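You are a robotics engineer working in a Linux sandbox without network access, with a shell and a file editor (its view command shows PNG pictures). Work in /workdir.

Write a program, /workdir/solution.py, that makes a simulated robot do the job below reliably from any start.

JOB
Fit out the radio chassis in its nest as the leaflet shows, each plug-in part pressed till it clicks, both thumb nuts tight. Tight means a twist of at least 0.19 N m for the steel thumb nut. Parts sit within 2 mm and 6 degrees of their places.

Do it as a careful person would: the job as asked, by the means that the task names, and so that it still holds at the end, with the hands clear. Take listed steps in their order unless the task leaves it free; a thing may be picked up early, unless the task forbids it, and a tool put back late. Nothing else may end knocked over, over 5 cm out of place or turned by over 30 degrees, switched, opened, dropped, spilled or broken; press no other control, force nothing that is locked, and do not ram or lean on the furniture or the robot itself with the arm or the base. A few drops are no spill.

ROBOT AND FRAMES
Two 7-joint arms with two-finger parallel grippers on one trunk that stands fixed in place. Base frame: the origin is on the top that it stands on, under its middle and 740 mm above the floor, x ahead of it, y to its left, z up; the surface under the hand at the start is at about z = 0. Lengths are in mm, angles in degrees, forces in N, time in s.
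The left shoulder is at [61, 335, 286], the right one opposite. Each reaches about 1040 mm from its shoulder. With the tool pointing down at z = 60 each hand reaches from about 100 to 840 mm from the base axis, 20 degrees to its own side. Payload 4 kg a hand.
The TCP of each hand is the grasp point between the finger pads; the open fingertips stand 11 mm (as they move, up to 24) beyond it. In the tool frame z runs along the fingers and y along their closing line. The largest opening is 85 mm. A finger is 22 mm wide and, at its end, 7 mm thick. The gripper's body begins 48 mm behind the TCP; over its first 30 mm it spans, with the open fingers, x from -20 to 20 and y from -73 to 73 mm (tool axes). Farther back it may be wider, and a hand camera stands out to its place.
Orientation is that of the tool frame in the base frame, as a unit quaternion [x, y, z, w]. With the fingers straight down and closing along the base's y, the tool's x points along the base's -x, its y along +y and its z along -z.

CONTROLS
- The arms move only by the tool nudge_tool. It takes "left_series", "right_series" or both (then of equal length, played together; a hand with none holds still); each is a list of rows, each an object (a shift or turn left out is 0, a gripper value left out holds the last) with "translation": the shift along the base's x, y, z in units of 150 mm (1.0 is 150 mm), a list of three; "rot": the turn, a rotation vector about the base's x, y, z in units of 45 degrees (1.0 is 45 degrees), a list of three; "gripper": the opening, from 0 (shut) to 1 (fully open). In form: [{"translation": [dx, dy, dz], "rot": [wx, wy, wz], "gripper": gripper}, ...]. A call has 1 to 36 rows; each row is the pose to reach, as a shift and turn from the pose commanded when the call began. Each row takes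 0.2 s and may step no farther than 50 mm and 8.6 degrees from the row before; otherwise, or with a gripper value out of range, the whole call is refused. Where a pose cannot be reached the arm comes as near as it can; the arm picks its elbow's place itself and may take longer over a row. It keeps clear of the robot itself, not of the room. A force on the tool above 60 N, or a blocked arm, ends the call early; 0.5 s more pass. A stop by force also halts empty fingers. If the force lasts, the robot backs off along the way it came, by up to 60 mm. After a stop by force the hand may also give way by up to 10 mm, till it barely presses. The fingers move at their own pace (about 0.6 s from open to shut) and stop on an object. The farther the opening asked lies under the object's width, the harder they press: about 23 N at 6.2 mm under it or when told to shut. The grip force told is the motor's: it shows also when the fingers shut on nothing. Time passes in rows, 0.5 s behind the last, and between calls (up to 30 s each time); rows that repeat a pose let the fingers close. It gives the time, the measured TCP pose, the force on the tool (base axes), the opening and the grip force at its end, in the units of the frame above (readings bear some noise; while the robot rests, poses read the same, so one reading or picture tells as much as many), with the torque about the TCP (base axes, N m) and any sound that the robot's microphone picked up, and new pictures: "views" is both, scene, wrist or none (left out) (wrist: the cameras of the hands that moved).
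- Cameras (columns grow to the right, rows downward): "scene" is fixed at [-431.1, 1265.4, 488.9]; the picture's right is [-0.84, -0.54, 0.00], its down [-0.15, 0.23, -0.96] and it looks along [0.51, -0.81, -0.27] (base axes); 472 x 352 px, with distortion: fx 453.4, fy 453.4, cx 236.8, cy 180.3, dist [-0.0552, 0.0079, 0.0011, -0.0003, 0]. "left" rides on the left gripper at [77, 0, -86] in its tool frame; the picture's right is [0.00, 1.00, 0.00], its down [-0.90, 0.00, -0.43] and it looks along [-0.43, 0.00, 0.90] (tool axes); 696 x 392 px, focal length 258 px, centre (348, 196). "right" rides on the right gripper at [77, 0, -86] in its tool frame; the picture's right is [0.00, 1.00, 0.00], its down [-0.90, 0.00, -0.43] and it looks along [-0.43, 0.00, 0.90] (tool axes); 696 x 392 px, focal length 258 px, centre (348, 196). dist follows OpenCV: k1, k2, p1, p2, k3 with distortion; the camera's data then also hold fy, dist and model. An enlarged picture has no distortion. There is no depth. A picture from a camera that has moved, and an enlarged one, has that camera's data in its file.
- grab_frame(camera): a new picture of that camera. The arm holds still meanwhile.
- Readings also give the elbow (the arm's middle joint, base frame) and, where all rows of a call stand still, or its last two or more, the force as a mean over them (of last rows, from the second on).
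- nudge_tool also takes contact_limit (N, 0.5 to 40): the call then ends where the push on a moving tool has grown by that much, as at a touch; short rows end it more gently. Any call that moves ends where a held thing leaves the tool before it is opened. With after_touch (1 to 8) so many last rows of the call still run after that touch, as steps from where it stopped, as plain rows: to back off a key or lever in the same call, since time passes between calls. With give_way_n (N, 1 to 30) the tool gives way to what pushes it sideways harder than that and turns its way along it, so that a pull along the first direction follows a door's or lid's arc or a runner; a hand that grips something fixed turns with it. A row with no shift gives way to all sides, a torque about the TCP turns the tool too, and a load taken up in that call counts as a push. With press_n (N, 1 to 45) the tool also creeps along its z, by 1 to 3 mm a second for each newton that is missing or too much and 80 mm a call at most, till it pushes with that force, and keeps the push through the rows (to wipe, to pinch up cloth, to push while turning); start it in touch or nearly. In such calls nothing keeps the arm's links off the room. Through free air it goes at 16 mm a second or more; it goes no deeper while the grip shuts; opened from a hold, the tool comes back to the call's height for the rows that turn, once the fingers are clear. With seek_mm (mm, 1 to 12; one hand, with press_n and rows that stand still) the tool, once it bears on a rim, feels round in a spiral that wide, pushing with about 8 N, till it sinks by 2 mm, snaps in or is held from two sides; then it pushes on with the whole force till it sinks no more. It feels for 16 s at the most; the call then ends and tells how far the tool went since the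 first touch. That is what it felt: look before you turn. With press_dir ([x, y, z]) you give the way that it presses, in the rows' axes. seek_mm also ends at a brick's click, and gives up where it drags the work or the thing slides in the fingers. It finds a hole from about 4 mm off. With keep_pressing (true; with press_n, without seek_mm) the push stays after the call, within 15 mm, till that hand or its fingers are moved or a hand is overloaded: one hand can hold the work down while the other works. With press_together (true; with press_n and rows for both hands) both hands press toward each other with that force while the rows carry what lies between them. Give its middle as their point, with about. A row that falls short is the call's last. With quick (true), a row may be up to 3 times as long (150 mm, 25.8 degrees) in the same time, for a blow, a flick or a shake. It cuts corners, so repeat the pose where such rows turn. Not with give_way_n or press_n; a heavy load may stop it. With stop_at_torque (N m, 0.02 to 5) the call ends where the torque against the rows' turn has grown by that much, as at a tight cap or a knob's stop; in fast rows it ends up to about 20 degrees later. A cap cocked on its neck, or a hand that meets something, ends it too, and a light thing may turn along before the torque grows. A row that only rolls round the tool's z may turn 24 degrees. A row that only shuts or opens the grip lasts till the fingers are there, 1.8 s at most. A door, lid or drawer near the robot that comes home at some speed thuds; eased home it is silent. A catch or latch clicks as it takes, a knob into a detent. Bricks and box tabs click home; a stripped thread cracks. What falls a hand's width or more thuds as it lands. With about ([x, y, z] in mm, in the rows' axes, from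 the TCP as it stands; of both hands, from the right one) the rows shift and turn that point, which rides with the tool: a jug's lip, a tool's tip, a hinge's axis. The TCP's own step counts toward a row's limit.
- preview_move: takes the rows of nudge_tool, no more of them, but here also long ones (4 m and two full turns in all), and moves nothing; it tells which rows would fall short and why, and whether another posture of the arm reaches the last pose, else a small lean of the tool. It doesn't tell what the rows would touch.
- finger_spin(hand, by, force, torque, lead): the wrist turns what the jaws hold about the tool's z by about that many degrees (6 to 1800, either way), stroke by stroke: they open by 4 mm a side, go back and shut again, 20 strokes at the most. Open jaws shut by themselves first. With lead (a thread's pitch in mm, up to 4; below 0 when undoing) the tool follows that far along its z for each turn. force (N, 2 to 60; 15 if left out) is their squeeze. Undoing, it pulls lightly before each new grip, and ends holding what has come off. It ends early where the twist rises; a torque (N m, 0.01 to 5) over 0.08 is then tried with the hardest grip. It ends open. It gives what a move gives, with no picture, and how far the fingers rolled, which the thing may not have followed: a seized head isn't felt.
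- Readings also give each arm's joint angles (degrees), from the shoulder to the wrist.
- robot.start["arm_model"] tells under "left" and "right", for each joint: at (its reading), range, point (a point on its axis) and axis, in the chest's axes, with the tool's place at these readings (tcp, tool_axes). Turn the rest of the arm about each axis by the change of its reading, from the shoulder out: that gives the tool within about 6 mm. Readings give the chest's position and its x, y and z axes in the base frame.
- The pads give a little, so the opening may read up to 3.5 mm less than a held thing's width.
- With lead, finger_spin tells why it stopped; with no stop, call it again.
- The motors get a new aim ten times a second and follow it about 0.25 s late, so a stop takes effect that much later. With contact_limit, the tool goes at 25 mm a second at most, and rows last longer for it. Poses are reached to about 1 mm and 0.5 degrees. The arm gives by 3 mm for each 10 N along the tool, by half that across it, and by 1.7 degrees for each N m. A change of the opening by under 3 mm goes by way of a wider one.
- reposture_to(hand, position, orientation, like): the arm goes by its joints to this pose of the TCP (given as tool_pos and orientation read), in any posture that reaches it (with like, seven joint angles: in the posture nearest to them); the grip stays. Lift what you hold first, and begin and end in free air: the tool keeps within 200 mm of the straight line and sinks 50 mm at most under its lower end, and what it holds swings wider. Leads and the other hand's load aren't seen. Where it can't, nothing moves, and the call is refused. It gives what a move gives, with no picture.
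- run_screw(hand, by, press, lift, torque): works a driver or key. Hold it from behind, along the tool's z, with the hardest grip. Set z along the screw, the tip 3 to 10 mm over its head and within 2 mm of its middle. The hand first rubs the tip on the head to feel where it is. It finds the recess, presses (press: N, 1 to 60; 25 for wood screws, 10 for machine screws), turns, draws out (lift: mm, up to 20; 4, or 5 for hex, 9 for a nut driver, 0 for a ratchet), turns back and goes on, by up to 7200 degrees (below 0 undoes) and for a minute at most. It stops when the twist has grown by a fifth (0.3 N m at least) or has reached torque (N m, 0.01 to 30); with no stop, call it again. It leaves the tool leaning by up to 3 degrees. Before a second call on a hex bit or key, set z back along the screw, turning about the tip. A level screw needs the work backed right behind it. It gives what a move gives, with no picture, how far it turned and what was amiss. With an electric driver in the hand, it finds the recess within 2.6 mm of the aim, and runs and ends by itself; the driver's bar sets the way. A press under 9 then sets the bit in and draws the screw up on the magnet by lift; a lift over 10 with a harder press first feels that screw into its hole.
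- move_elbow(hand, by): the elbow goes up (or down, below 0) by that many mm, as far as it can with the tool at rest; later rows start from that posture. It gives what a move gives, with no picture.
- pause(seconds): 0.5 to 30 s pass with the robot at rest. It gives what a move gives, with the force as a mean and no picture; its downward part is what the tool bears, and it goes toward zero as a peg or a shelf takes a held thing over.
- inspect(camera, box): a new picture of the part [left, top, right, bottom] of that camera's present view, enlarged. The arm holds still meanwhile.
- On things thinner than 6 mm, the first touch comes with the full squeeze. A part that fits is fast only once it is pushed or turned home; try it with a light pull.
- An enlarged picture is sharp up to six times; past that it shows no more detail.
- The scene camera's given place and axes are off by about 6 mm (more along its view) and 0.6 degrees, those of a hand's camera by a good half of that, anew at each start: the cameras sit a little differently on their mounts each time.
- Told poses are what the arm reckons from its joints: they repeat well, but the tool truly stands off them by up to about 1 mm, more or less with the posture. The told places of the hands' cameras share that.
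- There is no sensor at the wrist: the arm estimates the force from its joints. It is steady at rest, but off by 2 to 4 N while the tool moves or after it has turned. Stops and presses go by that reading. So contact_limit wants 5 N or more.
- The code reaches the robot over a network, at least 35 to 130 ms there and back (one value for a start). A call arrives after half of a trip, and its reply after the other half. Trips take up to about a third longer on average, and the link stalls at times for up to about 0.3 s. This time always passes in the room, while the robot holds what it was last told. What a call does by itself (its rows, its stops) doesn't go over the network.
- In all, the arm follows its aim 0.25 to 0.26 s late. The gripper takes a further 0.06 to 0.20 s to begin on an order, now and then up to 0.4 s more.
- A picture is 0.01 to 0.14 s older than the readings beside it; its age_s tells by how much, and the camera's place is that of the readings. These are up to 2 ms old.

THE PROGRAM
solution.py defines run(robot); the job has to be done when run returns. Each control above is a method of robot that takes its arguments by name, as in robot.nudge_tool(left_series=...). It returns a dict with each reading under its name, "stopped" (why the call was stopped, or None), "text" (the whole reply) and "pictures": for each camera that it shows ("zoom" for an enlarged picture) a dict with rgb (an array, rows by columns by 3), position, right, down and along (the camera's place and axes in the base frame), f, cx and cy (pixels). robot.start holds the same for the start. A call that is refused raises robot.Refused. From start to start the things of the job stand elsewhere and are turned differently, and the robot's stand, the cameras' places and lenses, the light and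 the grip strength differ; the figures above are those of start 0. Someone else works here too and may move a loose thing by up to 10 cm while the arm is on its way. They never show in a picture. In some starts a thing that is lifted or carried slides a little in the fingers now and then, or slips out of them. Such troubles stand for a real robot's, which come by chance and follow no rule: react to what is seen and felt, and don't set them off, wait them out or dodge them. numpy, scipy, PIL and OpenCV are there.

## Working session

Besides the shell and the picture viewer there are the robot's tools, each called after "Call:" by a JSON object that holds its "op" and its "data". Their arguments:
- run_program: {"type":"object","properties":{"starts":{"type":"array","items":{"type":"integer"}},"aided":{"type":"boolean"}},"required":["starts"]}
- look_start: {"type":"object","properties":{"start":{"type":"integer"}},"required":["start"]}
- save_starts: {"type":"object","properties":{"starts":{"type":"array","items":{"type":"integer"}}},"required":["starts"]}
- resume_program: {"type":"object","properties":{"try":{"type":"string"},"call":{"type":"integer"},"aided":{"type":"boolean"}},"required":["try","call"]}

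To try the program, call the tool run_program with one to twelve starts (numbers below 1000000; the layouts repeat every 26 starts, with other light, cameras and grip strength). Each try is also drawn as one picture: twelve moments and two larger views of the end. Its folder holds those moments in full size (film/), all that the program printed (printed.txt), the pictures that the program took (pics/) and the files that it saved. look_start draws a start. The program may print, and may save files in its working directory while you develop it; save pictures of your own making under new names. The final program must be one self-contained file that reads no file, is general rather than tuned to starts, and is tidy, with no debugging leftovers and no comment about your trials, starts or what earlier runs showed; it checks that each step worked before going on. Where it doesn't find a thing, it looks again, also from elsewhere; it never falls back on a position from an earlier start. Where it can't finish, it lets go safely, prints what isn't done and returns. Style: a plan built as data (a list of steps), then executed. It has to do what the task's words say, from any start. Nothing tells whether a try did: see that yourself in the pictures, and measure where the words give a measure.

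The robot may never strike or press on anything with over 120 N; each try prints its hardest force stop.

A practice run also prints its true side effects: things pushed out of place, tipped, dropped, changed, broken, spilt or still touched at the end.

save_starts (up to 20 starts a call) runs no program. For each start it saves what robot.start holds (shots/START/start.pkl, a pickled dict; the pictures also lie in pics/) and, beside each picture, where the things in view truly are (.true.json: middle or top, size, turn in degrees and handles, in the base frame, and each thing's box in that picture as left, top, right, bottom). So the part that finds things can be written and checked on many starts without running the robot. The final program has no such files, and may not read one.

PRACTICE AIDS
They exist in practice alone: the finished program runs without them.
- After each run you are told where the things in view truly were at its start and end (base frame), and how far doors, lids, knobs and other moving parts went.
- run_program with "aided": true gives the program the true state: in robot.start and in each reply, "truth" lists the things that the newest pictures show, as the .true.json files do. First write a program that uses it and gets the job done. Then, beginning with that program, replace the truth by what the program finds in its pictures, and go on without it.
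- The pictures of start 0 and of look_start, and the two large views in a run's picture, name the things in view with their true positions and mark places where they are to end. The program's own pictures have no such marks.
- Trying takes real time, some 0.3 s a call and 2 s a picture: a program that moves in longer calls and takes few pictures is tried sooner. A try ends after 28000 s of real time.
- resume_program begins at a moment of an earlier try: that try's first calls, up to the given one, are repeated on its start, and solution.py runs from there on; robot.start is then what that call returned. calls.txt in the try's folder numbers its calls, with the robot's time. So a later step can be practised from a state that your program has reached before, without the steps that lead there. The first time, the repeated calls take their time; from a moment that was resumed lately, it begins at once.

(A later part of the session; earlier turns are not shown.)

```bash
cd /workdir; cat src/e_body.py src/f_ways.py
```

```text
# ---------------------------------------------------------------- the robot's body and the room

SHOULDER = {"left": np.array([60.0, 330.0, 285.0]), "right": np.array([60.0, -330.0, 285.0])}
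JOINT_SIGN = {"left": np.array([-1, 1, 1, 1, 1, 1, 1]), "right": np.array([1, 1, -1, 1, -1, 1, -1])}
JOINT_LOW, JOINT_HIGH = np.array([[-170, -122, -170, 10, -170, -114, -168], [170, 122, 170, 143, 170, 114, 168]])
UPPER_ARM, FOREARM, HAND = 420.8, 314.3, 309.5
CAMERA = pose_of((77, 0, -86.1), (0, -25.5, 0)) @ at(yaw=90)
FOCAL_LENGTH, PICTURE = 257.7, np.array([696, 392])


def fingertip(opening):
    """How far the fingertips stand beyond the TCP."""
    return np.sqrt(57.0 ** 2 - (opening / 2 - 6) ** 2) - 33.0


def upright_tool(side, x, y, z, roll=0.0):
    """The tool straight down at a point; without roll, its camera is on the side away from the shoulder."""
    return at(x, y, z, np.degrees(np.arctan2(y - SHOULDER[side][1], x - SHOULDER[side][0])) + 180 + roll) @ DOWN


def joints_for(side, pose, swivel=0.0):
    """The joint angles for a tool pose, with the elbow swung that far from its highest place; or None."""
    reach = pose[:3, 3] - HAND * pose[:3, 2] - SHOULDER[side]
    span = np.linalg.norm(reach)
    if not UPPER_ARM - FOREARM < span < UPPER_ARM + FOREARM:
        return None
    along = reach / span
    out = pose_of(turn=-swivel * along)[:3, :3] @ unit(Z - along * along[2])
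    cosine = (UPPER_ARM ** 2 + span ** 2 - FOREARM ** 2) / (2 * span * UPPER_ARM)
    upper, hinge = cosine * along + np.sqrt(1 - cosine ** 2) * out, np.cross(out, along)
    frame = np.stack([np.cross(hinge, upper), hinge, upper], 1)
    bend = np.degrees(np.arccos(np.clip(upper @ (reach - UPPER_ARM * upper) / FOREARM, -1, 1)))
    wrist = (frame @ pose_of(turn=bend * Y)[:3, :3]).T @ pose[:3, :3] * [-1, -1, 1]
    joints = wrap(np.r_[swing_angles(frame, 2), bend, swing_angles(wrist, 0)]) * JOINT_SIGN[side]
    return joints if (joints >= JOINT_LOW).all() and (joints <= JOINT_HIGH).all() else None


def swing_angles(turn, small):
    """A rotation as turns about z, y and z, of which the one with that index is within a right angle."""
    angles = np.degrees([np.arctan2(turn[1, 2], turn[0, 2]), np.arccos(np.clip(turn[2, 2], -1, 1)),
                         np.arctan2(turn[2, 1], -turn[2, 0])])
    return angles if abs(angles[small]) <= 90 else angles * [1, -1, 1] + [180, 0, 180]


def links(side, joints):
    """The elbows, wrists and tool poses for some rows of joint angles."""
    angles = np.atleast_2d(joints) * JOINT_SIGN[side] + [0, 0, 0, 0, 0, 0, 180]
    upper = Rotation.from_euler("ZYZ", angles[:, :3], degrees=True)
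    fore = upper * Rotation.from_euler("YZ", angles[:, 3:5], degrees=True)
    tool = np.tile(np.eye(4), (len(angles), 1, 1))
    tool[:, :3, :3] = (fore * Rotation.from_euler("YZ", angles[:, 5:], degrees=True)).as_matrix()
    elbow = SHOULDER[side] + upper.apply(UPPER_ARM * Z)
    wrist = elbow + fore.apply(FOREARM * Z)
    tool[:, :3, 3] = wrist + HAND * tool[:, :3, 2]
    return elbow, wrist, tool


def hand_balls(opening):
    """The gripper and its camera as balls (x, y, z, radius) in the tool frame."""
    tip, half = fingertip(opening), opening / 2
    balls = [(0, 0, -95, 50), (0, 0, -135, 48), (0, 0, -190, 45), (0, 0, -250, 45), (79, 0, -105, 21)]
    for s in (1, -1):
        balls += [(54, 25 * s, -158, 27), (0, 18 * s, -68, 22), (0, s * (half / 2 + 36), tip - 88, 20)]
        balls += [(x, s * (half + 3.5), tip - up, 3.5) for x in (-7.5, 0, 7.5) for up in (3.5, 12, 21)]
        balls += [(x, s * (half + out), tip - up, r) for x in (-6, 6) for out, up, r in ((5, 30, 6), (9, 41, 8), (22, 52, 10))]
    return np.array(balls, float)


ARM_BALLS = 8


def body_balls(side, joints, hand):
    """A whole arm as balls in the base frame, for each row of joint angles; the hand's come last."""
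    elbow, wrist, tool = links(side, joints)
    chain = [(SHOULDER[side] + share * (elbow - SHOULDER[side]), 52) for share in (0.35, 0.55, 0.75)] + [(elbow, 68)]
    chain += [(elbow + share * (wrist - elbow), 50) for share in (0.25, 0.5, 0.75, 1.0)]
    centres = np.concatenate([np.stack([centre for centre, _ in chain], 1),
                              hand[:, :3] @ tool[:, :3, :3].transpose(0, 2, 1) + tool[:, None, :3, 3]], 1)
    radii = np.r_[[radius for _, radius in chain], hand[:, 3]]
    return np.concatenate([centres, np.broadcast_to(radii[:, None], centres.shape[:2] + (1,))], 2)


@dataclass(eq=False)
class Solid:
    """A box, grown all round by a radius, that the arms keep a margin away from."""
    pose: np.ndarray
    half: tuple
    radius: float = 0.0
    margin: float = 0.0

    def points(self):
        box = corners(-np.array(self.half), self.half)
        return apply(self.pose, (box[:, None] + self.radius * DIRECTIONS).reshape(-1, 3))


DIRECTIONS = np.array([unit(d) for d in itertools.product((-1, 0, 1), repeat=3) if any(d)])


def block_solid(pose, x, y, length, width, low, high, margin=0.0):
    return Solid(pose @ at(x, y, (low + high) / 2), (length / 2, width / 2, (high - low) / 2), margin=margin)


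def ball_solids(balls, margin=0.0):
    return [Solid(at(*ball[:3]), (0, 0, 0), ball[3], margin) for ball in balls]


class Space:
    """Tells how far points are from some solids."""

    def __init__(self, solids):
        frames = inverse(np.array([solid.pose for solid in solids]))
        self.axes, self.origins = frames[:, :3, :3].reshape(-1, 3).T, frames[:, :3, 3].ravel()
        self.halves = np.ravel([solid.half for solid in solids])
        self.radii = np.array([solid.radius + solid.margin for solid in solids])

    def distance(self, points):
        beyond = np.abs(points @ self.axes + self.origins) - self.halves
        x, y, z = beyond[..., 0::3], beyond[..., 1::3], beyond[..., 2::3]
        outside = np.sqrt(np.maximum(x, 0) ** 2 + np.maximum(y, 0) ** 2 + np.maximum(z, 0) ** 2)
        return (outside + np.minimum(np.maximum(np.maximum(x, y), z), 0) - self.radii).min(-1)

    def clearance(self, balls):
        return self.distance(balls[..., :3]) - balls[..., 3]

    def in_sight(self, eye, points):
        """Whether the lines from the eye to some points are free."""
        return self.distance(eye + np.linspace(0.05, 0.95, 13)[:, None, None] * (points - eye)).min(0) > 0


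BENCH_SIZE = np.array([800.0, 1200.0])
LEAFLET_SHEET = np.array([(-210, -97, 1), (210, -97, 1), (210, 38, 265), (-210, 38, 265)], float)
TRUNK = [solid for x, y, _ in SHOULDER.values()
         for solid in (Solid(at(x, y, 85), (0, 0, 85), 46, 16), Solid(at(x, y, 255), (0, 0, 30), 56, 16))]
TRUNK += [Solid(at(0, 0, 0), (0, 0, 36), 50, 7), Solid(at(-5, 0, 97), (75, 28, 10), 0, 7), Solid(at(-78, 0, 102), (14, 14, 0), 20, 6),
          Solid(pose_of((-81, 0, 400), (0, -15, 0)), (0, 0, 308), 16, 14)]      # the arms' bases, and a mast on its foot


class Room:
    """What is known of the bench and of all that stands on it."""

    def __init__(self, bench, leaflet):
        self.bench, self.leaflet = bench, leaflet
        self.things = []

    def uprights(self):
        """The robot's trunk and the leaflet's stand."""
        sheet = self.leaflet @ pose_of((0, -29.5, 133), (-27.1, 0, 0))
        return TRUNK + [Solid(sheet @ at(0, 25, 0), (210, 25, 149), margin=10),
                        block_solid(self.leaflet, 0, 50, 420, 100, 0, 190, 10)]

    def solids(self, without=None):
        """All that an arm may hit, apart from the other arm; walls run behind the bench and at its right end."""
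        depth, width = BENCH_SIZE
        around = [block_solid(self.bench, 0, 0, 4000, 4000, -100, 0),
                  block_solid(self.bench, depth / 2 + 500, 0, 1000, 4000, 0, 2000, 20),
                  block_solid(self.bench, 0, -width / 2 - 500, 4000, 1000, 0, 2000, 20)]
        return around + self.uprights() + [block_solid(thing.pose, *block) for thing in self.things
                                           if thing is not without for block in thing.kind.blocks]


# ---------------------------------------------------------------- postures and ways between them

CARRY_HEIGHT = 95.0     # a carried thing's foot stays this high, well over the studs
LOOK_BACK = 75.0        # the tool stands this far back from a thing to look at it


@dataclass(eq=False)
class Station:
    """Tool poses that an arm takes in turn, the first reached by its joints, with one swing of the elbow."""
    side: str
    poses: list
    joints: np.ndarray
    hand: np.ndarray
    cost: float


def station_for(side, poses, hand, space):
    """The most comfortable station for these poses, or None."""
    best = None
    for swivel in (0, 20, -20, 40, -40, 60, -60):
        if best and best.cost <= 0.15 * abs(swivel):
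            break
        joints = [joints_for(side, pose, swivel) for pose in poses]
        if any(row is None for row in joints):
            continue
        joints = np.array(joints)
        balls = body_balls(side, joints, hand)
        clear = space.clearance(balls).min(0)
        if clear[ARM_BALLS:].min() < 0:
            return None
        if clear.min() >= 0:
            crowded = np.maximum(0, 1 - clear / np.clip(balls[0, :, 3], 3, 25)) ** 2 * np.clip(balls[0, :, 3] / 2, 1, 10)
            strained = np.maximum(0, 1 - np.minimum(joints - JOINT_LOW, JOINT_HIGH - joints).min(0) / 15) ** 2
            cost = crowded.sum() + 8 * strained.sum() + 0.15 * abs(swivel)
            if not best or cost < best.cost:
                best = Station(side, poses, joints, hand, cost)
    return best


def waypoints(side, rolls):
    """Postures high over the bench, to pass through or to wait in."""
    found = []
    for azimuth, (reach, z) in itertools.product(range(-165, 166, 15), ((180, 230), (300, 210), (480, 210), (260, 400), (480, 400))):
        joints = joints_for(side, upright_tool(side, *apply(at(*SHOULDER[side][:2], z, azimuth), reach * X)))
        found += [np.r_[joints[:6], roll] for roll in rolls if joints is not None]
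    return found


def sweep(start, end):
    """The joint angles along a move."""
    return np.linspace(start, end, 3 + int(np.abs(end - start)[:6].max() / 2.5 + abs(end[6] - start[6]) / 10))


def route(side, start, goal, hand, space, margin=15):
    """Postures that lead to the goal by plain joint moves, all clear of the space; or None."""
    nodes = [start, goal] + waypoints(side, {start[6], goal[6], 0.0})
    for tool, up in itertools.product(links(side, [start, goal])[2], (60, 140, 260)):
        nodes += [joints for joints in [joints_for(side, shifted(tool, up * Z))] if joints is not None]
    clear = space.clearance(body_balls(side, nodes, hand))
    needed = np.minimum(margin, clear[:2].min(0) - 3)

    def free(a, b):
        joints = sweep(a, b)
        track = links(side, joints)[2][:, :3, 3]
        return (np.linalg.norm(track - np.linspace(track[0], track[-1], len(track)), axis=1).max() < 170
                and track[:, 2].min() > max(track[[0, -1], 2].min() - 35, lowest)
                and all((space.clearance(body_balls(side, rows, hand)) >= needed).all() for rows in (joints[::-4], joints)))

    lowest = min(links(side, [start, goal])[2][:, 2, 3].min(), CARRY_HEIGHT + 30) - 12
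    nodes = np.array(nodes)[(clear >= needed).all(1)]
    way = shortest_way(nodes, free)
    if way is None and (found := explore(nodes, free)):
        way = shortest_way(np.vstack([nodes[:2], found]), free)
    return way


def shortest_way(nodes, free):
    """The way from the first of some postures to the second, through any of the others; or None."""
    lengths = np.abs(nodes[:, None] - nodes[None])
    lengths = lengths.max(2) + 0.3 * lengths[..., :6].sum(2) + 30 * (1 - np.eye(len(nodes)))
    queue, reached = [(0.0, 0.0, (0,))], set()
    for _ in range(4000):
        if not queue:
            break
        _, length, path = heapq.heappop(queue)
        if path[-1] in reached or len(path) > 1 and not free(*nodes[list(path[-2:])]):
            continue
        if path[-1] == 1:
            return nodes[list(path[1:])]
        reached.add(path[-1])
        for k in set(range(len(nodes))) - reached:
            heapq.heappush(queue, (length + lengths[path[-1], k] + lengths[k, 1], length + lengths[path[-1], k], path + (k,)))
    return None


def explore(nodes, free):
    """Grows random trees from the first two of some postures toward the others; gives a chain that joins them, or None."""
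    chance, trees = np.random.default_rng(0), ([[nodes[0]]], [[nodes[1]]])

    def grow(tree, target):
        chain = tree[np.abs(np.array([chain[-1] for chain in tree]) - target).dot([1, 1, 1, 1, 0.5, 0.5, 0.2]).argmin()]
        for joints in np.linspace(chain[-1], target, 2 + int(np.abs(target - chain[-1]).max() / 15))[1:]:
            if not free(chain[-1], joints):
                return None
            chain = chain + [joints]
            tree.append(chain)
        return chain

    for _ in range(1500):
        small, large = sorted(trees, key=len)
        middle = nodes[chance.integers(len(nodes))] if chance.random() < 0.5 else small[chance.integers(len(small))][-1]
        count = len(small)
        grow(small, np.clip(middle + chance.normal(0, 30, 7), JOINT_LOW + 3, JOINT_HIGH - 3))
        if len(small) > count and (chain := grow(large, small[-1][-1])):
            return chain + small[-1]
    return None


def travel_price(start, end):
    return 0.02 * np.abs(start - end).max()


# ---------------------------------------------------------------- grasps and transfers

@dataclass(eq=False)
class Grasp:
    """The tool's pose in a thing's frame, the thing's width between the fingers, and which way up it is put down."""
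    pose: np.ndarray
    width: float
    up: np.ndarray
    price: float = 0.0


def grasp_from_above(kind, turn, pitch, lowest):
    """The grasp on an upright thing, turned about its axis and pitched about the fingers' closing line."""
    x, y, length, width, _, high = kind.blocks[-1]
    width = length if turn % 180 else width
    tips = max(kind.tips, lowest + 1.5 + 11 * abs(np.sin(np.radians(pitch))))
    middle = (high - tips) / 2
    pose = at(x, y, tips + middle * np.cos(np.radians(pitch)), turn) @ DOWN @ pose_of(turn=pitch * Y)
    return Grasp(pose @ at(z=middle - fingertip(width)), width, Z, 0.2 * abs(pitch) + 0.005 * pitch ** 2)


def grasp_across(kind, closing, approach, ups):
    """The grasp along a direction in the thing that gets most hold, while the fingertips clear the bench in two rests."""
    x, y, length, width, low, high = kind.blocks[-1]
    middle, across = np.array([x, y, (low + high) / 2]), np.cross(closing, approach)
    half = np.array([length, 3 if kind.round else width, high - low]) / 2
    face = np.array(list(itertools.product(*[[0] if closing[k] else np.linspace(-h, h, 21) for k, h in enumerate(half)])))
    tips = np.array([a * across + b * approach for a in np.arange(-14, 14.1) for b in np.arange(-14, 16.1, 0.5)])
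    clear = np.all([(middle + tips + end * across) @ up >= (kind.hull @ up).min() + 1.3 for end in (11, -11) for up in ups], 0)
    beside, behind = (face @ across)[None] - (tips @ across)[:, None], (tips @ approach)[:, None] - (face @ approach)[None]
    hold = clear * ((abs(beside) < 11) & (behind > 0) & (behind < 20)).mean(1) - 0.002 * np.linalg.norm(tips, axis=1)
    width, pose = 2 * half @ abs(closing), pose_of(middle + tips[hold.argmax()])
    pose[:3, :3] = np.stack([across, closing, approach], 1)
    return Grasp(pose @ at(z=-fingertip(width)), width, ups[1], 1 / max(0.001, hold.max()))


def shifting_grasps(kind, up):
    """Grasps for putting a thing down elsewhere, the same way up."""
    pitches = (0, 10, -10, 20, -20, 30, -30, 40, -40, 50, -50)
    if up[2] == 1:
        turns = range(0, 360, 180 if kind.size[0] > 60 else min(90, kind.symmetry))
        return [grasp_from_above(kind, turn, pitch, kind.rim if kind.size[0] > 60 else 0.5) for pitch in pitches for turn in turns]
    closings = [s * axis for axis in ((X,) if kind.round else (X, Y, Z)) for s in (1, -1) if axis @ up == 0]
    grasps = [grasp_across(kind, closing, apply(pose_of(turn=pitch * closing), -up), (up, up)) for closing in closings for pitch in pitches[:7]]
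    return [replace(grasp, price=grasp.price + 0.3 * tilt_of(kind.resting(up) @ grasp.pose)) for grasp in grasps]


def righting_grasps(kind, up):
    """Grasps for turning a fallen thing upright, or from its head onto its side; the camera had best be uppermost."""
    after = Y if up[2] == -1 else Z
    axis, angle, grasps = unit(np.cross(up, after)), np.degrees(np.arccos(up @ after)), []
    for share, side in itertools.product((0.3, 0.4, 0.5, 0.6, 0.7), (1, -1)):
        grasp = grasp_across(kind, side * axis, apply(pose_of(turn=share * angle * axis), -up), (up, after))
        grasps.append(replace(grasp, price=grasp.price + 20 * abs(share - 0.55) + 12 * (grasp.pose[:3, 0] @ up < 0)))
    return grasps


@dataclass(eq=False)
class Transfer:
    """How one arm takes a thing and brings it to a goal: its place in the chassis if final, else one on the bench."""
    cost: float
    thing: Thing = None
    start: np.ndarray = None
    grasp: Grasp = None
    take: Station = None
    goal: np.ndarray = None
    leave: Station = None
    final: bool = False


IMPOSSIBLE = Transfer(np.inf)


def cheapest(transfers):
    return min([IMPOSSIBLE, *transfers], key=lambda transfer: transfer.cost)


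class Planner:
    """Chooses the arm, the grasp and the postures for moving one thing."""

    def __init__(self, room, thing, shunned, postures):
        self.thing, self.kind, self.shunned, self.postures = thing, thing.kind, shunned, postures
        self.space, self.sight = Space(room.solids(without=thing)), Space(room.uprights()[-2:])
        self.fittings = []

    def station(self, side, poses, opening):
        station = station_for(side, poses, hand_balls(opening), self.space)
        if station:
            station.cost += sum(25 * np.exp(-(np.abs(other.joints[0] - station.joints[0]).max() / 20) ** 2)
                                for other in self.shunned if other.side == side)
        return station

    def taking(self, side, pose, grasp):
        """The station for a take: the poses to look from, to pause in, to grip in and to lift to."""
        tool = pose @ grasp.pose
        look = tool @ at(z=-LOOK_BACK)
        if self.sight.in_sight((look @ CAMERA)[:3, 3], apply(pose, self.kind.outer()[1::2] * [0.5, 0.5, 1])).all():
            lifted = shifted(look, (CARRY_HEIGHT + tool[2, 3] - look[2, 3]) * Z)
            station = self.station(side, [look, shifted(tool, 22 * Z), tool, lifted], grasp.width + 12)
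            if station:
                station.cost += travel_price(self.postures[side], station.joints[0])
            return station

    def leaving(self, side, goal, grasp, spinning=False):
        """The station for putting down: the pose over the goal and the one at it."""
        tool = goal @ grasp.pose
        station = self.station(side, [shifted(tool, max(35, CARRY_HEIGHT - goal[2, 3]) * Z), tool], grasp.width + 6)
        if station and spinning:
            joints = [np.r_[station.joints[1, :6], roll] for roll in range(-180, 180, 15)]
            station.cost += 3 * max(0, 10 - self.space.clearance(body_balls(side, joints, station.hand[:5]))[:, ARM_BALLS:].min())
        return station

    def plan(self, goal, spinning, spots):
        """The best next transfer toward the goal, if need be by way of one of some free spots on the bench."""
        kind, pose = self.kind, self.thing.pose
        for pitch, side in itertools.product((0,) if spinning else (0, 8, -8, 16, -16, 24, -24), SHOULDER):
            grasps = {turn: grasp_from_above(kind, turn, pitch, kind.rim) for turn in range(0, 360, min(180, kind.symmetry))}
            leaves = {turn: self.leaving(side, goal, grasp, spinning) for turn, grasp in grasps.items()}
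            if any(leaves.values()):
                self.fittings.append((0.4 * abs(pitch) + 0.04 * pitch ** 2, side, goal, grasps, leaves))
        if not self.fittings:
            return IMPOSSIBLE
        best = self.next_lift(pose)
        if best.take and not best.final:
            best = self.via_bench(best, spots)
        if best.cost > (30 if best.final else 90):
            shift = self.easiest_lift(pose, shifting_grasps(kind, kind.up_at(pose)))
            if shift.cost + 25 < best.cost:
                best = cheapest([best, self.via_bench(replace(shift, cost=shift.cost + 20), spots)])
        return best

    def next_lift(self, pose):
        """The lift that rights the thing at that pose, or the transfer that fits it if it is upright."""
        if not is_upright(pose):
            return self.easiest_lift(pose, righting_grasps(self.kind, self.kind.up_at(pose)))
        best = IMPOSSIBLE
        for price, side, goal, grasps, leaves in self.fittings:
            takes = {turn: self.taking(side, pose, grasp) for turn, grasp in grasps.items() if price < best.cost}
            for a, b in itertools.product(takes, leaves):
                if takes[a] and leaves[b] and (b - a) % self.kind.symmetry == 0:
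                    cost = price + takes[a].cost + leaves[b].cost + travel_price(takes[a].joints[-1], leaves[b].joints[0])
                    best = cheapest([best, Transfer(cost, self.thing, pose, grasps[a], takes[a], goal @ at(yaw=b - a), leaves[b], True)])
        return best

    def easiest_lift(self, pose, grasps):
        best = IMPOSSIBLE
        likes = [pose @ at(yaw=turn) for turn in range(0, 360, self.kind.symmetry)] if pose[2, 2] < -0.9 else [pose]
        for grasp, side, like in itertools.product(sorted(grasps, key=lambda grasp: grasp.price), SHOULDER, likes):
            take = grasp.price < best.cost and self.taking(side, like, grasp)
            if take:
                best = cheapest([best, Transfer(grasp.price + take.cost, self.thing, like, grasp, take)])
        return best

    def via_bench(self, lift, spots):
        """Ends a lift at the spot and turn from which the thing is easiest to take on."""
        best = IMPOSSIBLE
        for spot, yaw in itertools.product(spots, range(0, 360, 45)):
            rest = at(*spot[:2], 0, yaw) @ self.kind.resting(lift.grasp.up)
            leave = lift.cost < best.cost - 15 and self.leaving(lift.take.side, rest, lift.grasp)
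            if leave and lift.cost + leave.cost < best.cost - 15:
                cost = lift.cost + leave.cost + travel_price(lift.take.joints[-1], leave.joints[0]) + self.next_lift(rest).cost
                best = cheapest([best, replace(lift, cost=cost, goal=rest, leave=leave)])
        return best
```

```bash
cd /workdir; cat src/c_fit.py src/g_sight.py src/h_arm.py
```

```text
def fit(views, shape, place, slack, reaches):
    """Fits numbers x, each within about its slack of 0, so that place(x, view) puts the shape on its edges.

    Gives x and the share of the shape's visible edge points that then lie on an edge.
    """
    slack = np.asarray(slack, float)
    x = np.zeros(len(slack))
    for reach in reaches:
        poses = [place(x * slack, view) for view in views]
        matches = [view.match(shape, pose, reach) for view, pose in zip(views, poses)]
        spreads = [max(0.5, reach * view.scale(pose[:3, 3]) / 4) for view, pose in zip(views, poses)]
        weight = np.concatenate([match[3] for match in matches])

        def misses(guess):
            return np.concatenate([
                ((view.project(apply(place(guess * slack, view), points)) * normals).sum(1) - found) / spread
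                for view, (points, normals, found, _), spread in zip(views, matches, spreads)])

        miss = misses(x)
        slopes = np.stack([(misses(x + 1e-3 * step) - miss) / 1e-3 for step in np.eye(len(x))], 1)
        start = x
        for _ in range(5):
            now = miss + slopes @ (x - start)
            trust = 0.2 * weight / (1 + now ** 2)
            x = x - np.linalg.solve(slopes.T @ (slopes * trust[:, None]) + np.eye(len(x)), slopes.T @ (trust * now) + x)
    return x * slack, (weight / (1 + (misses(x) / 2) ** 4)).sum() / max(20, len(weight))


def refine(views, shape, pose, slack, reaches):
    """The pose of a shape near a guess; slack holds three shifts and three turns in its own axes."""
    x, quality = fit(views, shape, lambda x, _: pose @ pose_of(x[:3], x[3:]), slack, reaches)
    return pose @ pose_of(x[:3], x[3:]), quality


def edge_field(view, shrink):
    """How clearly an edge runs through each pixel of a shrunken view, for eight directions."""
    if shrink not in view.fields:
        small = cv2.resize(view.soft, None, fx=1 / shrink, fy=1 / shrink, interpolation=cv2.INTER_AREA) @ np.float32(CONTRAST)
        across, down = (cv2.Sobel(small, cv2.CV_32F, k, 1 - k) / 4 for k in (1, 0))
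        slopes = np.stack([np.linalg.norm(across * np.cos(a) + down * np.sin(a), axis=2) for a in np.arange(8) * np.pi / 8])
        clear = np.clip((slopes - np.roll(slopes, 4, axis=0) * 1.5 - 2) / 16, 0, 1).astype(np.float32)
        view.fields[shrink] = np.stack([cv2.GaussianBlur(layer, (0, 0), 0.7) for layer in clear])
    return view.fields[shrink]


def search(view, shape, guesses, radius, step):
    """Slides each guess over a level grid; gives (score, pose) for its best place, the best first."""
    line = np.arange(-round(radius / step), round(radius / step) + 1) * step
    shifts = np.array([(x, y, 0) for x in line for y in line], float)
    shrink = max(1, round(0.7 * step * view.scale(guesses[0][:3, 3])))
    edges = edge_field(view, shrink)
    results = []
    for pose in guesses:
        rows, _, normals = view.outline(shape, pose)
        thin = max(1, len(rows) // 120)
        rows, normals = rows[::thin], normals[::thin]
        pixels = view.project(apply(pose, rows[:, :3]) + shifts[:, None])
        direction = np.rint(np.arctan2(normals[:, 1], normals[:, 0]) * 8 / np.pi).astype(int) % 8
        u, v = (((pixels[..., k] + 0.5) / shrink).astype(int).clip(0, edges.shape[2 - k] - 1) for k in (0, 1))
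        scores = np.where(view.shows(pixels), edges[direction, v, u], 0.15).mean(1)
        results.append((scores.max(), shifted(pose, shifts[scores.argmax()])))
    return sorted(results, key=lambda result: -result[0])


# ---------------------------------------------------------------- finding things in pictures

def bench_tint(view):
    """The commonest warm colour on the surface in front of the robot."""
    places = view.on_plane(view.pixels()[::3, ::3], 0)
    tints = tint_of(view.soft[::3, ::3])[(abs(places[..., 0] - 280) < 280) & (abs(places[..., 1]) < 620)]
    tints = tints[(tints[:, 2] > 4.2) & (abs(tints[:, 1] + 0.33) < 0.23) & (abs(tints[:, 0] - 0.11) < 0.19)]
    if not len(tints):
        raise Trouble("the bench is not in view")
    groups = [np.linalg.norm(tints[:, :2] - tint[:2], axis=1) < 0.045 for tint in tints[::1 + len(tints) // 200]]
    return np.median(tints[max(groups, key=np.sum)], 0)


def bench_evidence(view, points):
    """1 where a point shows as bare bench, -1 where it shows as something else, 0 where it does not show."""
    pixels = view.project(points)
    return np.where(view.shows(pixels) & ((points - view.eye) @ view.pose[:3, 2] > 50), view.read(view.bare, pixels) * 2 - 1, 0)


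def find_bench(views):
    """The bench's pose: the rectangle of its size that holds the most of its colour."""
    line = np.arange(-1100, 1101, 10.0)
    grid = np.stack(np.meshgrid(line + 250, line, [0.0], indexing="ij"), -1)[:, :, 0]
    evidence = np.array([bench_evidence(view, grid) for view in views])
    bare = cv2.morphologyEx((evidence.max(0) > 0).astype(np.uint8), cv2.MORPH_OPEN, np.ones((3, 3)))
    worth = np.where(bare, 1, -0.5 * evidence.any(0)).astype(np.float32)
    found = []
    for yaw in np.arange(-80, 80.1, 0.5):
        turned = cv2.warpAffine(worth, cv2.getRotationMatrix2D((110, 110), -yaw, 1), worth.shape)
        sums = cv2.boxFilter(turned, -1, (BENCH_SIZE[::-1] // 10 + 1).astype(int), normalize=False, borderType=cv2.BORDER_CONSTANT)
        found.append((sums.max(), yaw, *line[list(np.unravel_index(sums.argmax(), sums.shape))]))
    _, yaw, x, y = max(found)
    return at(250, 0, 0, yaw) @ at(x, y)


def on_bench(bench, points, inset=0.0):
    return (np.abs(apply(inverse(bench), points)[..., :2]) < BENCH_SIZE / 2 - inset).all(-1)


def leaflet_shape():
    shape, face = Shape(8.0), unit((0, -264, 135))
    for a, b in zip(LEAFLET_SHEET, np.roll(LEAFLET_SHEET, 1, 0)):
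        shape.line(a, b, face, unit((a + b) / 2 - LEAFLET_SHEET.mean(0)), -1)
    return shape


LEAFLET, BENCH = leaflet_shape(), Shape(16.0).rect(0, 0, *BENCH_SIZE, 0, 1)


def find_leaflet(views, bench):
    """The leaflet's pose: where a sheet that faces the robot has bare bench just outside its edges alone."""
    edge, out = LEAFLET.rows[::2, :3], LEAFLET.rows[::2, 9:12]
    rings = np.stack([np.maximum(edge + 12 * out, [-999, -999, 0]) - 6 * Y, edge - 8 * out, edge - 30 * out])
    guesses = [bench @ at(*guess) for guess in itertools.product(range(180, 321, 8), range(-300, 301, 10), [0], range(-108, -71, 3))]
    points = np.array([apply(guess, rings) for guess in guesses])
    score = sum((bench_evidence(view, points) > 0).sum(2) @ [1, -1, -1] for view in views)
    return guesses[score.argmax()]


def true_up(views, shape, pose):
    """The pose of the bench or the leaflet, fitted to the borders of the bare bench."""
    return refine([view.silhouette() for view in views], shape, pose, (10, 10, 0.01, 0.01, 0.01, 2), (24, 16, 10, 6))[0]


WHITE = (-0.07, 0.18)


def resemblance(tints, kind):
    """How like a kind's colour each tint is, from 0 to 1; glare weakens a colour but keeps its hue."""
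    red, blue = np.subtract(kind.tint[:2], WHITE)
    strength = np.hypot(red, blue)
    axes = at(yaw=np.degrees(np.arctan2(blue, red)))[:3, :3] / [0.085 + 0.28 * strength, 0.075 + 0.08 * strength, 0.42]
    return np.exp(-0.5 * (((tints - np.float32(kind.tint)) @ np.float32(axes)) ** 2).sum(-1))


def top_points(kind, pose):
    """Points spread over the upper face of a thing."""
    x, y, length, width, low, high = max(kind.blocks, key=lambda block: block[2] * block[3])
    half = np.array([length, width, high - low]) / 2
    up = np.abs(pose[2, :3]).argmax()
    lines = [np.linspace(-0.7, 0.7, 9) * half[k] if k != up else [np.sign(pose[2, k]) * half[k]] for k in range(3)]
    return apply(pose @ at(x, y, (low + high) / 2), list(itertools.product(*lines)))


def filled(view, kind, pose):
    """The share of a thing's top that shows in its colour; 0 if too little of it shows."""
    pixels = view.project(top_points(kind, pose))
    pixels = pixels[view.shows(pixels)]
    return ((resemblance(view.read(view.tints, pixels), kind) > 0.1) & ~view.read(view.bare, pixels)).mean() if len(pixels) > 40 else 0.0


def apartness(view, kind, pose):
    """From 0 to 1, how bare a narrow ring round a thing is; more of its own colour there counts most against it."""
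    points = apply(pose, kind.hull)
    ring = (view.cover(points, 5) > view.cover(points, 2)) & (view.hidden == 0)
    if not ring.any():
        return 0.0
    odd = ~view.bare[ring]
    return (1 - 0.6 * odd.mean()) * (1 - (odd & (resemblance(view.tints[ring], kind) > 0.3)).mean()) ** 3


def shown(view, kind, pose):
    return view.shows(view.outline(kind.shape_at(pose), pose)[1]).mean()


def settle(views, kind, pose, reach):
    """The exact pose of a thing that rests near a guess, and how well its edges fit there."""
    reaches = [r for r in (8, 5, 3, 2, 1.4, 1, 0.6, 0.4) if 0.8 / views[0].scale(pose[:3, 3]) <= r <= reach] or [reach]
    if kind is BOARD:
        return refine(views, kind.shape, pose, (5, 5, 6, 4, 4, 3), reaches)

    def place(x, _=None):
        return shifted(swung(pose, kind.middle(pose), x[2]), (x[0], x[1], 0))

    slack = (4, 4, 0.01 if kind.round and tilt_of(pose) < 10 else min(8, 400 / kind.size[0]))
    x, quality = fit(views, kind.shape_at(pose), place, slack, reaches)
    return place(x), quality


def judge(view, kind, guess, reach):
    """The (score, pose) for a thing near a guess: by its edges, its colour, and how well it shows."""
    pose, quality = settle([view], kind, guess, reach)
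    return quality * np.sqrt(filled(view, kind, pose)) * min(1, shown(view, kind, pose) / 0.9) ** 2 * apartness(view, kind, pose), pose


def could_be(view, kind, pixels):
    """Those of a patch's pixels that have a kind's colour, if the patch may well hold such a thing; or None."""
    length, width, height = kind.size
    alike = pixels[resemblance(view.read(view.tints, pixels), kind) > 0.15]
    area = view.scale(view.on_plane(pixels.mean(0), 0)) ** -2
    fits = len(alike) * area > 0.1 * length * width and len(pixels) * area < 12 * (length + height) * (width + height)
    return alike.tolist() if fits else None


def recognise(view, kind, blob, up=Z):
    """The best (score, pose) for a thing with that direction up within a patch, given as a layer of the picture."""
    pixels = np.argwhere(blob & ~view.bare & (view.hidden == 0))[:, ::-1]
    alike = len(pixels) and could_be(view, kind, pixels)
    if not alike:
        return 0.0, None
    rest = kind.resting(up)
    *sides, height = np.ptp(apply(rest, kind.hull), axis=0)
    places = view.on_plane(alike[::3], 0.8 * height)
    middle = np.median(places, 0)
    step = np.clip(max(sides) / 40, 1.5, 4)
    radius = np.clip(np.percentile(np.linalg.norm(places - middle, axis=1), 95) - max(sides) / 4, 7 * step, 12 * step)
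    yaws = [0] if kind.period(up) == 30 else np.arange(0, kind.period(up), min(10, np.degrees(2.5 * step / max(sides))))
    guesses = [at(*middle[:2], 6 if kind is BOARD else 0, yaw) @ rest for yaw in yaws]
    return best_of(judge(view, kind, guess, 2 * step) for _, guess in search(view, kind.shape_at(rest), guesses, radius, step)[:4])


def best_of(results):
    return max(results, key=lambda result: result[0])


def find_again(view, kind, pose):
    """The (score, pose) for a thing that should be at about that pose; of its like turns, the nearest."""
    up = kind.up_at(pose)
    results = [recognise(view, kind, view.cover(apply(pose, kind.hull), 12) > 0, up)]
    for reach in (2, 5):
        near, quality = settle([view], kind, pose, reach)
        results += [judge(view, kind, pose, reach), (0.7 * quality ** 2 * shown(view, kind, near), near)]
    score, found = best_of(results)
    if kind.period(up) == 30:
        return score, shifted(pose, (found - pose)[:3, 3])
    likes = [swung(found, kind.middle(found), turn) for turn in range(0, 360, kind.period(up))]
    return score, min(likes, key=lambda like: gap(like, pose)[1])


def markedness(views, kind, pose):
    """How much more a box's faces depart from their own colour where its marks should be than elsewhere."""
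    half, marked, plain = np.array(kind.size) / 2, [], []
    for view, axis, side in itertools.product(views, range(3), (1, -1)):
        lines = [np.arange(1.6 - h, h - 1.5, 0.6) if k != axis else [side * h] for k, h in enumerate(half)]
        points = np.array(list(itertools.product(*lines))) + half * Z
        pixels = view.project(apply(pose, points))
        if side * pose[:3, axis] @ unit(view.eye - apply(pose, points.mean(0))) > 0.2 and view.shows(pixels).all():
            tints = view.read(view.tints, pixels)
            departure = np.linalg.norm(tints - np.median(tints, 0), axis=1)
            inside = Space([block_solid(np.eye(4), *mark) for mark in kind.marks]).distance(points) < 0
            marked += list(departure[inside])
            plain += list(departure[~inside])
    return np.mean(marked) - np.mean(plain) if marked else None


def study(views, kind, near, ups):
    """The (quality, pose) for a thing near a point that views from several sides agree on."""
    region = near + corners(-np.ones(3), np.ones(3)) * (max(kind.size) / 2 + 4)
    found = [recognise(view, kind, view.cover(region, 0) > 0, up) for view in views for up in ups]
    fits = [settle(views, kind, pose, 3)[::-1] for score, pose in found if score > 0.15]
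    quality, pose = best_of(fits + [(0.0, None)])
    if pose is None or len(ups) == 1 or not kind.marks:
        return quality, pose
    frame = at(*kind.middle(pose)[:2], 0, yaw_of(pose @ inverse(kind.resting(kind.up_at(pose)))))
    likes = [settle(views, kind, frame @ at(yaw=turn) @ kind.resting(up), 2)[::-1]
             for up in ups for turn in range(0, kind.symmetry if abs(up[2]) else 360, 90)]
    likes = [like for like in likes if like[0] > quality - 0.15]
    note("likes", [(kind.up_at(p), round(q, 2), markedness(views, kind, p)) for q, p in likes])  # dev

    def credit(like):
        marks = markedness(views, kind, like[1])
        return 0.5 * like[0] + 0.02 * is_upright(like[1]) + (0.04 if marks is None else marks)

    return max(likes, key=credit)


def bench_layer(view, bench):
    """The part of the picture that lies within the bench's edges."""
    bare = view.bare & (view.hidden == 0) & on_bench(bench, view.on_plane(view.pixels(), 0), -10)
    bare = cv2.morphologyEx(bare.astype(np.uint8), cv2.MORPH_OPEN, np.ones((5, 5)))
    layer = np.zeros_like(bare)
    if bare.any():
        cv2.fillConvexPoly(layer, cv2.convexHull(cv2.findNonZero(bare)), 1)
    return cv2.erode(layer, np.ones((5, 5))) > 0


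def blobs(view, within):
    """Layers for the patches that are not bare bench, the largest first."""
    odd = cv2.morphologyEx((within & ~view.bare & (view.hidden == 0)).astype(np.uint8), cv2.MORPH_OPEN, np.ones((2, 2)))
    count, labels, stats, middles = cv2.connectedComponentsWithStats(cv2.morphologyEx(odd, cv2.MORPH_CLOSE, np.ones((3, 3))))
    areas = {k: stats[k, cv2.CC_STAT_AREA] / view.scale(view.on_plane(middles[k], 10)) ** 2 for k in range(1, count)}
    return [labels == k for k in sorted(areas, key=areas.get, reverse=True) if areas[k] > 60]


def steep(eye, points, angle=42):
    """Whether points are seen from no farther off the vertical than that."""
    return np.linalg.norm((points - eye)[..., :2], axis=-1) < eye[2] * np.tan(np.radians(angle))


def redness(views, point):
    """How red the pictures are round a point."""
    spots = point + np.array(list(itertools.product((-1.5, 0, 1.5), repeat=3)))
    return sum(view.read(view.tints, view.project(spots))[:, 0].max() for view in views if view.shows(view.project(point)))


# ---------------------------------------------------------------- one arm

class Arm:
    """An arm with its gripper and camera. Its poses are given as its camera sees the room."""

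    def __init__(self, robot, side):
        self.robot, self.side = robot, side
        self.mount = np.eye(4)      # how the camera sits off its told place
        self.offsets = []           # the tool's place by the camera's data less its reading
        self.bench = None           # the bench's tint in this camera
        self.chassis = None         # where this arm finds the chassis
        self.sounds = []
        self.short = False          # whether the last shift went beyond the arm's reach
        self.load = None            # the thing in the fingers,
        self.held = None            # its pose in the tool frame,
        self.least_opening = 0.0    # and the opening under which it is gone
        self.read(robot.start)
        self.aim = self.reading

    def read(self, reply):
        self.reading = pose_of(reply[f"{self.side}_tool_pos"])
        self.reading[:3, :3] = Rotation.from_quat(reply[f"{self.side}_orientation"]).as_matrix()
        self.joints = np.array(reply[f"{self.side}_joint angles"], float)
        self.opening = reply[f"{self.side}_grip_width"]
        self.stopped = reply["stopped"]
        self.sounds += re.findall(r"snap|click|pop|thud", " ".join(re.findall(r"heard:.*", reply["text"])))

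    def call(self, control, **arguments):
        try:
            reply = getattr(self.robot, control)(**arguments)
        except self.robot.Refused as refusal:
            raise Blocked(f"the robot refused a move: {refusal}") from None
        self.read(reply)
        return reply

    @property
    def bias(self):
        return np.mean(self.offsets[-6:], 0) if self.offsets else np.zeros(3)

    @property
    def pose(self):
        return shifted(self.reading, self.bias)

    @property
    def commanded(self):
        return shifted(self.aim, self.bias)

    @property
    def dropped(self):
        return self.load is not None and self.opening < self.least_opening

    @property
    def clicked(self):
        """Whether a part has been heard to latch, and not to come loose since."""
        return [sound for sound in self.sounds if sound != "thud"][-1:] in (["snap"], ["click"])

    def arrived(self, goal, aimed):
        """Whether the tool has come to its goal, at which the robot may still be aimed; raises if the load is gone."""
        def near():
            distance, angle = gap(self.reading, goal)
            return distance < 2.5 and angle < 2.5

        stopped = self.stopped
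        if "left the tool" in (stopped or "") or not stopped and not near():
            self.rest()
        self.aim, self.stopped = goal if not stopped and (aimed or near()) else self.reading, stopped
        if self.dropped:
            raise Trouble(f"the {self.load.kind.name} slipped out of the fingers")
        return not stopped and near()

    def swing(self, pose, joints):
        """Goes to a pose by the joints."""
        goal = shifted(pose, -self.bias)
        self.call("reposture_to", hand=self.side, position=goal[:3, 3].tolist(),
                  orientation=Rotation.from_matrix(goal[:3, :3]).as_quat().tolist(), like=joints.tolist())
        if not self.arrived(goal, False) and (self.stopped or not self.shift(pose, 25)):
            raise Blocked(f"the arm did not reach its posture: {self.stopped}")

    def shift(self, pose, step, opening=None, **limits):
        """Goes straight to a pose, in rows of that length; tells whether it got there."""
        goal = shifted(pose, -self.bias)
        way, turn = goal[:3, 3] - self.aim[:3, 3], turn_of(goal @ inverse(self.aim))
        count = int(np.clip(np.ceil(max(np.linalg.norm(way) / step, np.linalg.norm(turn) / 6)), 1, 35))
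        rows = [{"translation": (way * share / 150).tolist(), "rot": (turn * share / 45).tolist()}
                for share in [*np.arange(1, count + 1) / count, 1]]
        if opening is not None:
            rows[0]["gripper"] = opening / 85
        reply = self.call("nudge_tool", **{f"{self.side}_series": rows}, **limits)
        self.short = "out of reach" in reply["text"]
        return self.arrived(goal, not self.short)

    def move(self, pose, step=25.0):
        if not self.shift(pose, step) and (self.stopped or not self.shift(pose, step)):
            raise Blocked(f"the hand did not reach its place: {self.stopped}")

    def rise(self, height):
        """Goes straight up by that much, or as far as it can."""
        pose = shifted(self.commanded, height * Z)
        if not self.shift(pose, 25):
            self.shift(pose, 25)

    def push(self, pose, force, step):
        """Goes straight down to a pose till it meets that force; tells whether it met anything."""
        if self.shift(pose, step, contact_limit=force):
            return False
        if self.stopped:
            self.aim = shifted(pose, [-self.bias[0], -self.bias[1], self.reading[2, 3] - pose[2, 3]])
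        elif self.short:
            raise Blocked("the hand cannot go down far enough")
        return True

    def feel(self, pose, force, step):
        """Like push, but a stop counts only when it comes twice at one height."""
        height = np.inf
        while self.push(pose, force, step):
            if self.reading[2, 3] > height - 0.8:
                return True
            height = self.reading[2, 3]
        return False

    def grip(self, opening):
        self.call("nudge_tool", **{f"{self.side}_series": [{"gripper": opening / 85}] * 3})

    def rest(self):
        self.call("pause", seconds=0.5)

    def picture(self, points=None):
        """A view from the camera, enlarged to some points if they are given, with the fingers marked."""
        if points is None:
            picture = self.robot.grab_frame(camera=self.side)["pictures"][self.side]
        else:
            local = apply(inverse(self.pose @ CAMERA @ self.mount), points)
            pixels = (PICTURE / 2 + FOCAL_LENGTH * local[:, :2] / np.maximum(local[:, 2:], 10)).clip(0, PICTURE)
            box = np.r_[np.minimum(pixels.min(0), PICTURE - 16), np.maximum(pixels.max(0), pixels.min(0) + 16).clip(0, PICTURE)]
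            picture = self.robot.inspect(camera=self.side, box=box.tolist())["pictures"]["zoom"]
        view = View(picture, self.mount)
        self.offsets.append((view.told @ inverse(CAMERA))[:3, 3] - self.reading[:3, 3])
        self.hide_fingers(view)
        return view

    def hide_fingers(self, view):
        tool, tip, half = view.told @ inverse(CAMERA), fingertip(self.opening), self.opening / 2
        for s in (1, -1):
            view.hide(apply(tool, corners((-11.5, s * (half + 0.5), tip - 40), (11.5, s * (half + 9), tip))), 0.5)
            view.hide(apply(tool, corners((-20, s * (half - 3), tip - 75), (20, s * (half + 32), tip - 38))), 1)
            view.hide(apply(tool, corners((-20, 0, -90), (20, s * (half + 25), -46))), 1)

    def balls(self):
        return body_balls(self.side, self.joints, hand_balls(self.opening))[0]

    def carrying(self):
        """The hand with its load, as balls in the tool frame."""
        hand = hand_balls(self.opening)
        if not self.load:
            return hand
        length, width, _ = self.load.kind.size
        foot = [(x, y, 4) for x in np.linspace(-length / 2, length / 2, 2 + length // 20)
                for y in np.linspace(-width / 2, width / 2, 2 + width // 20)]
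        return np.vstack([hand, np.c_[apply(self.held, foot), np.full(len(foot), 4)]])
```

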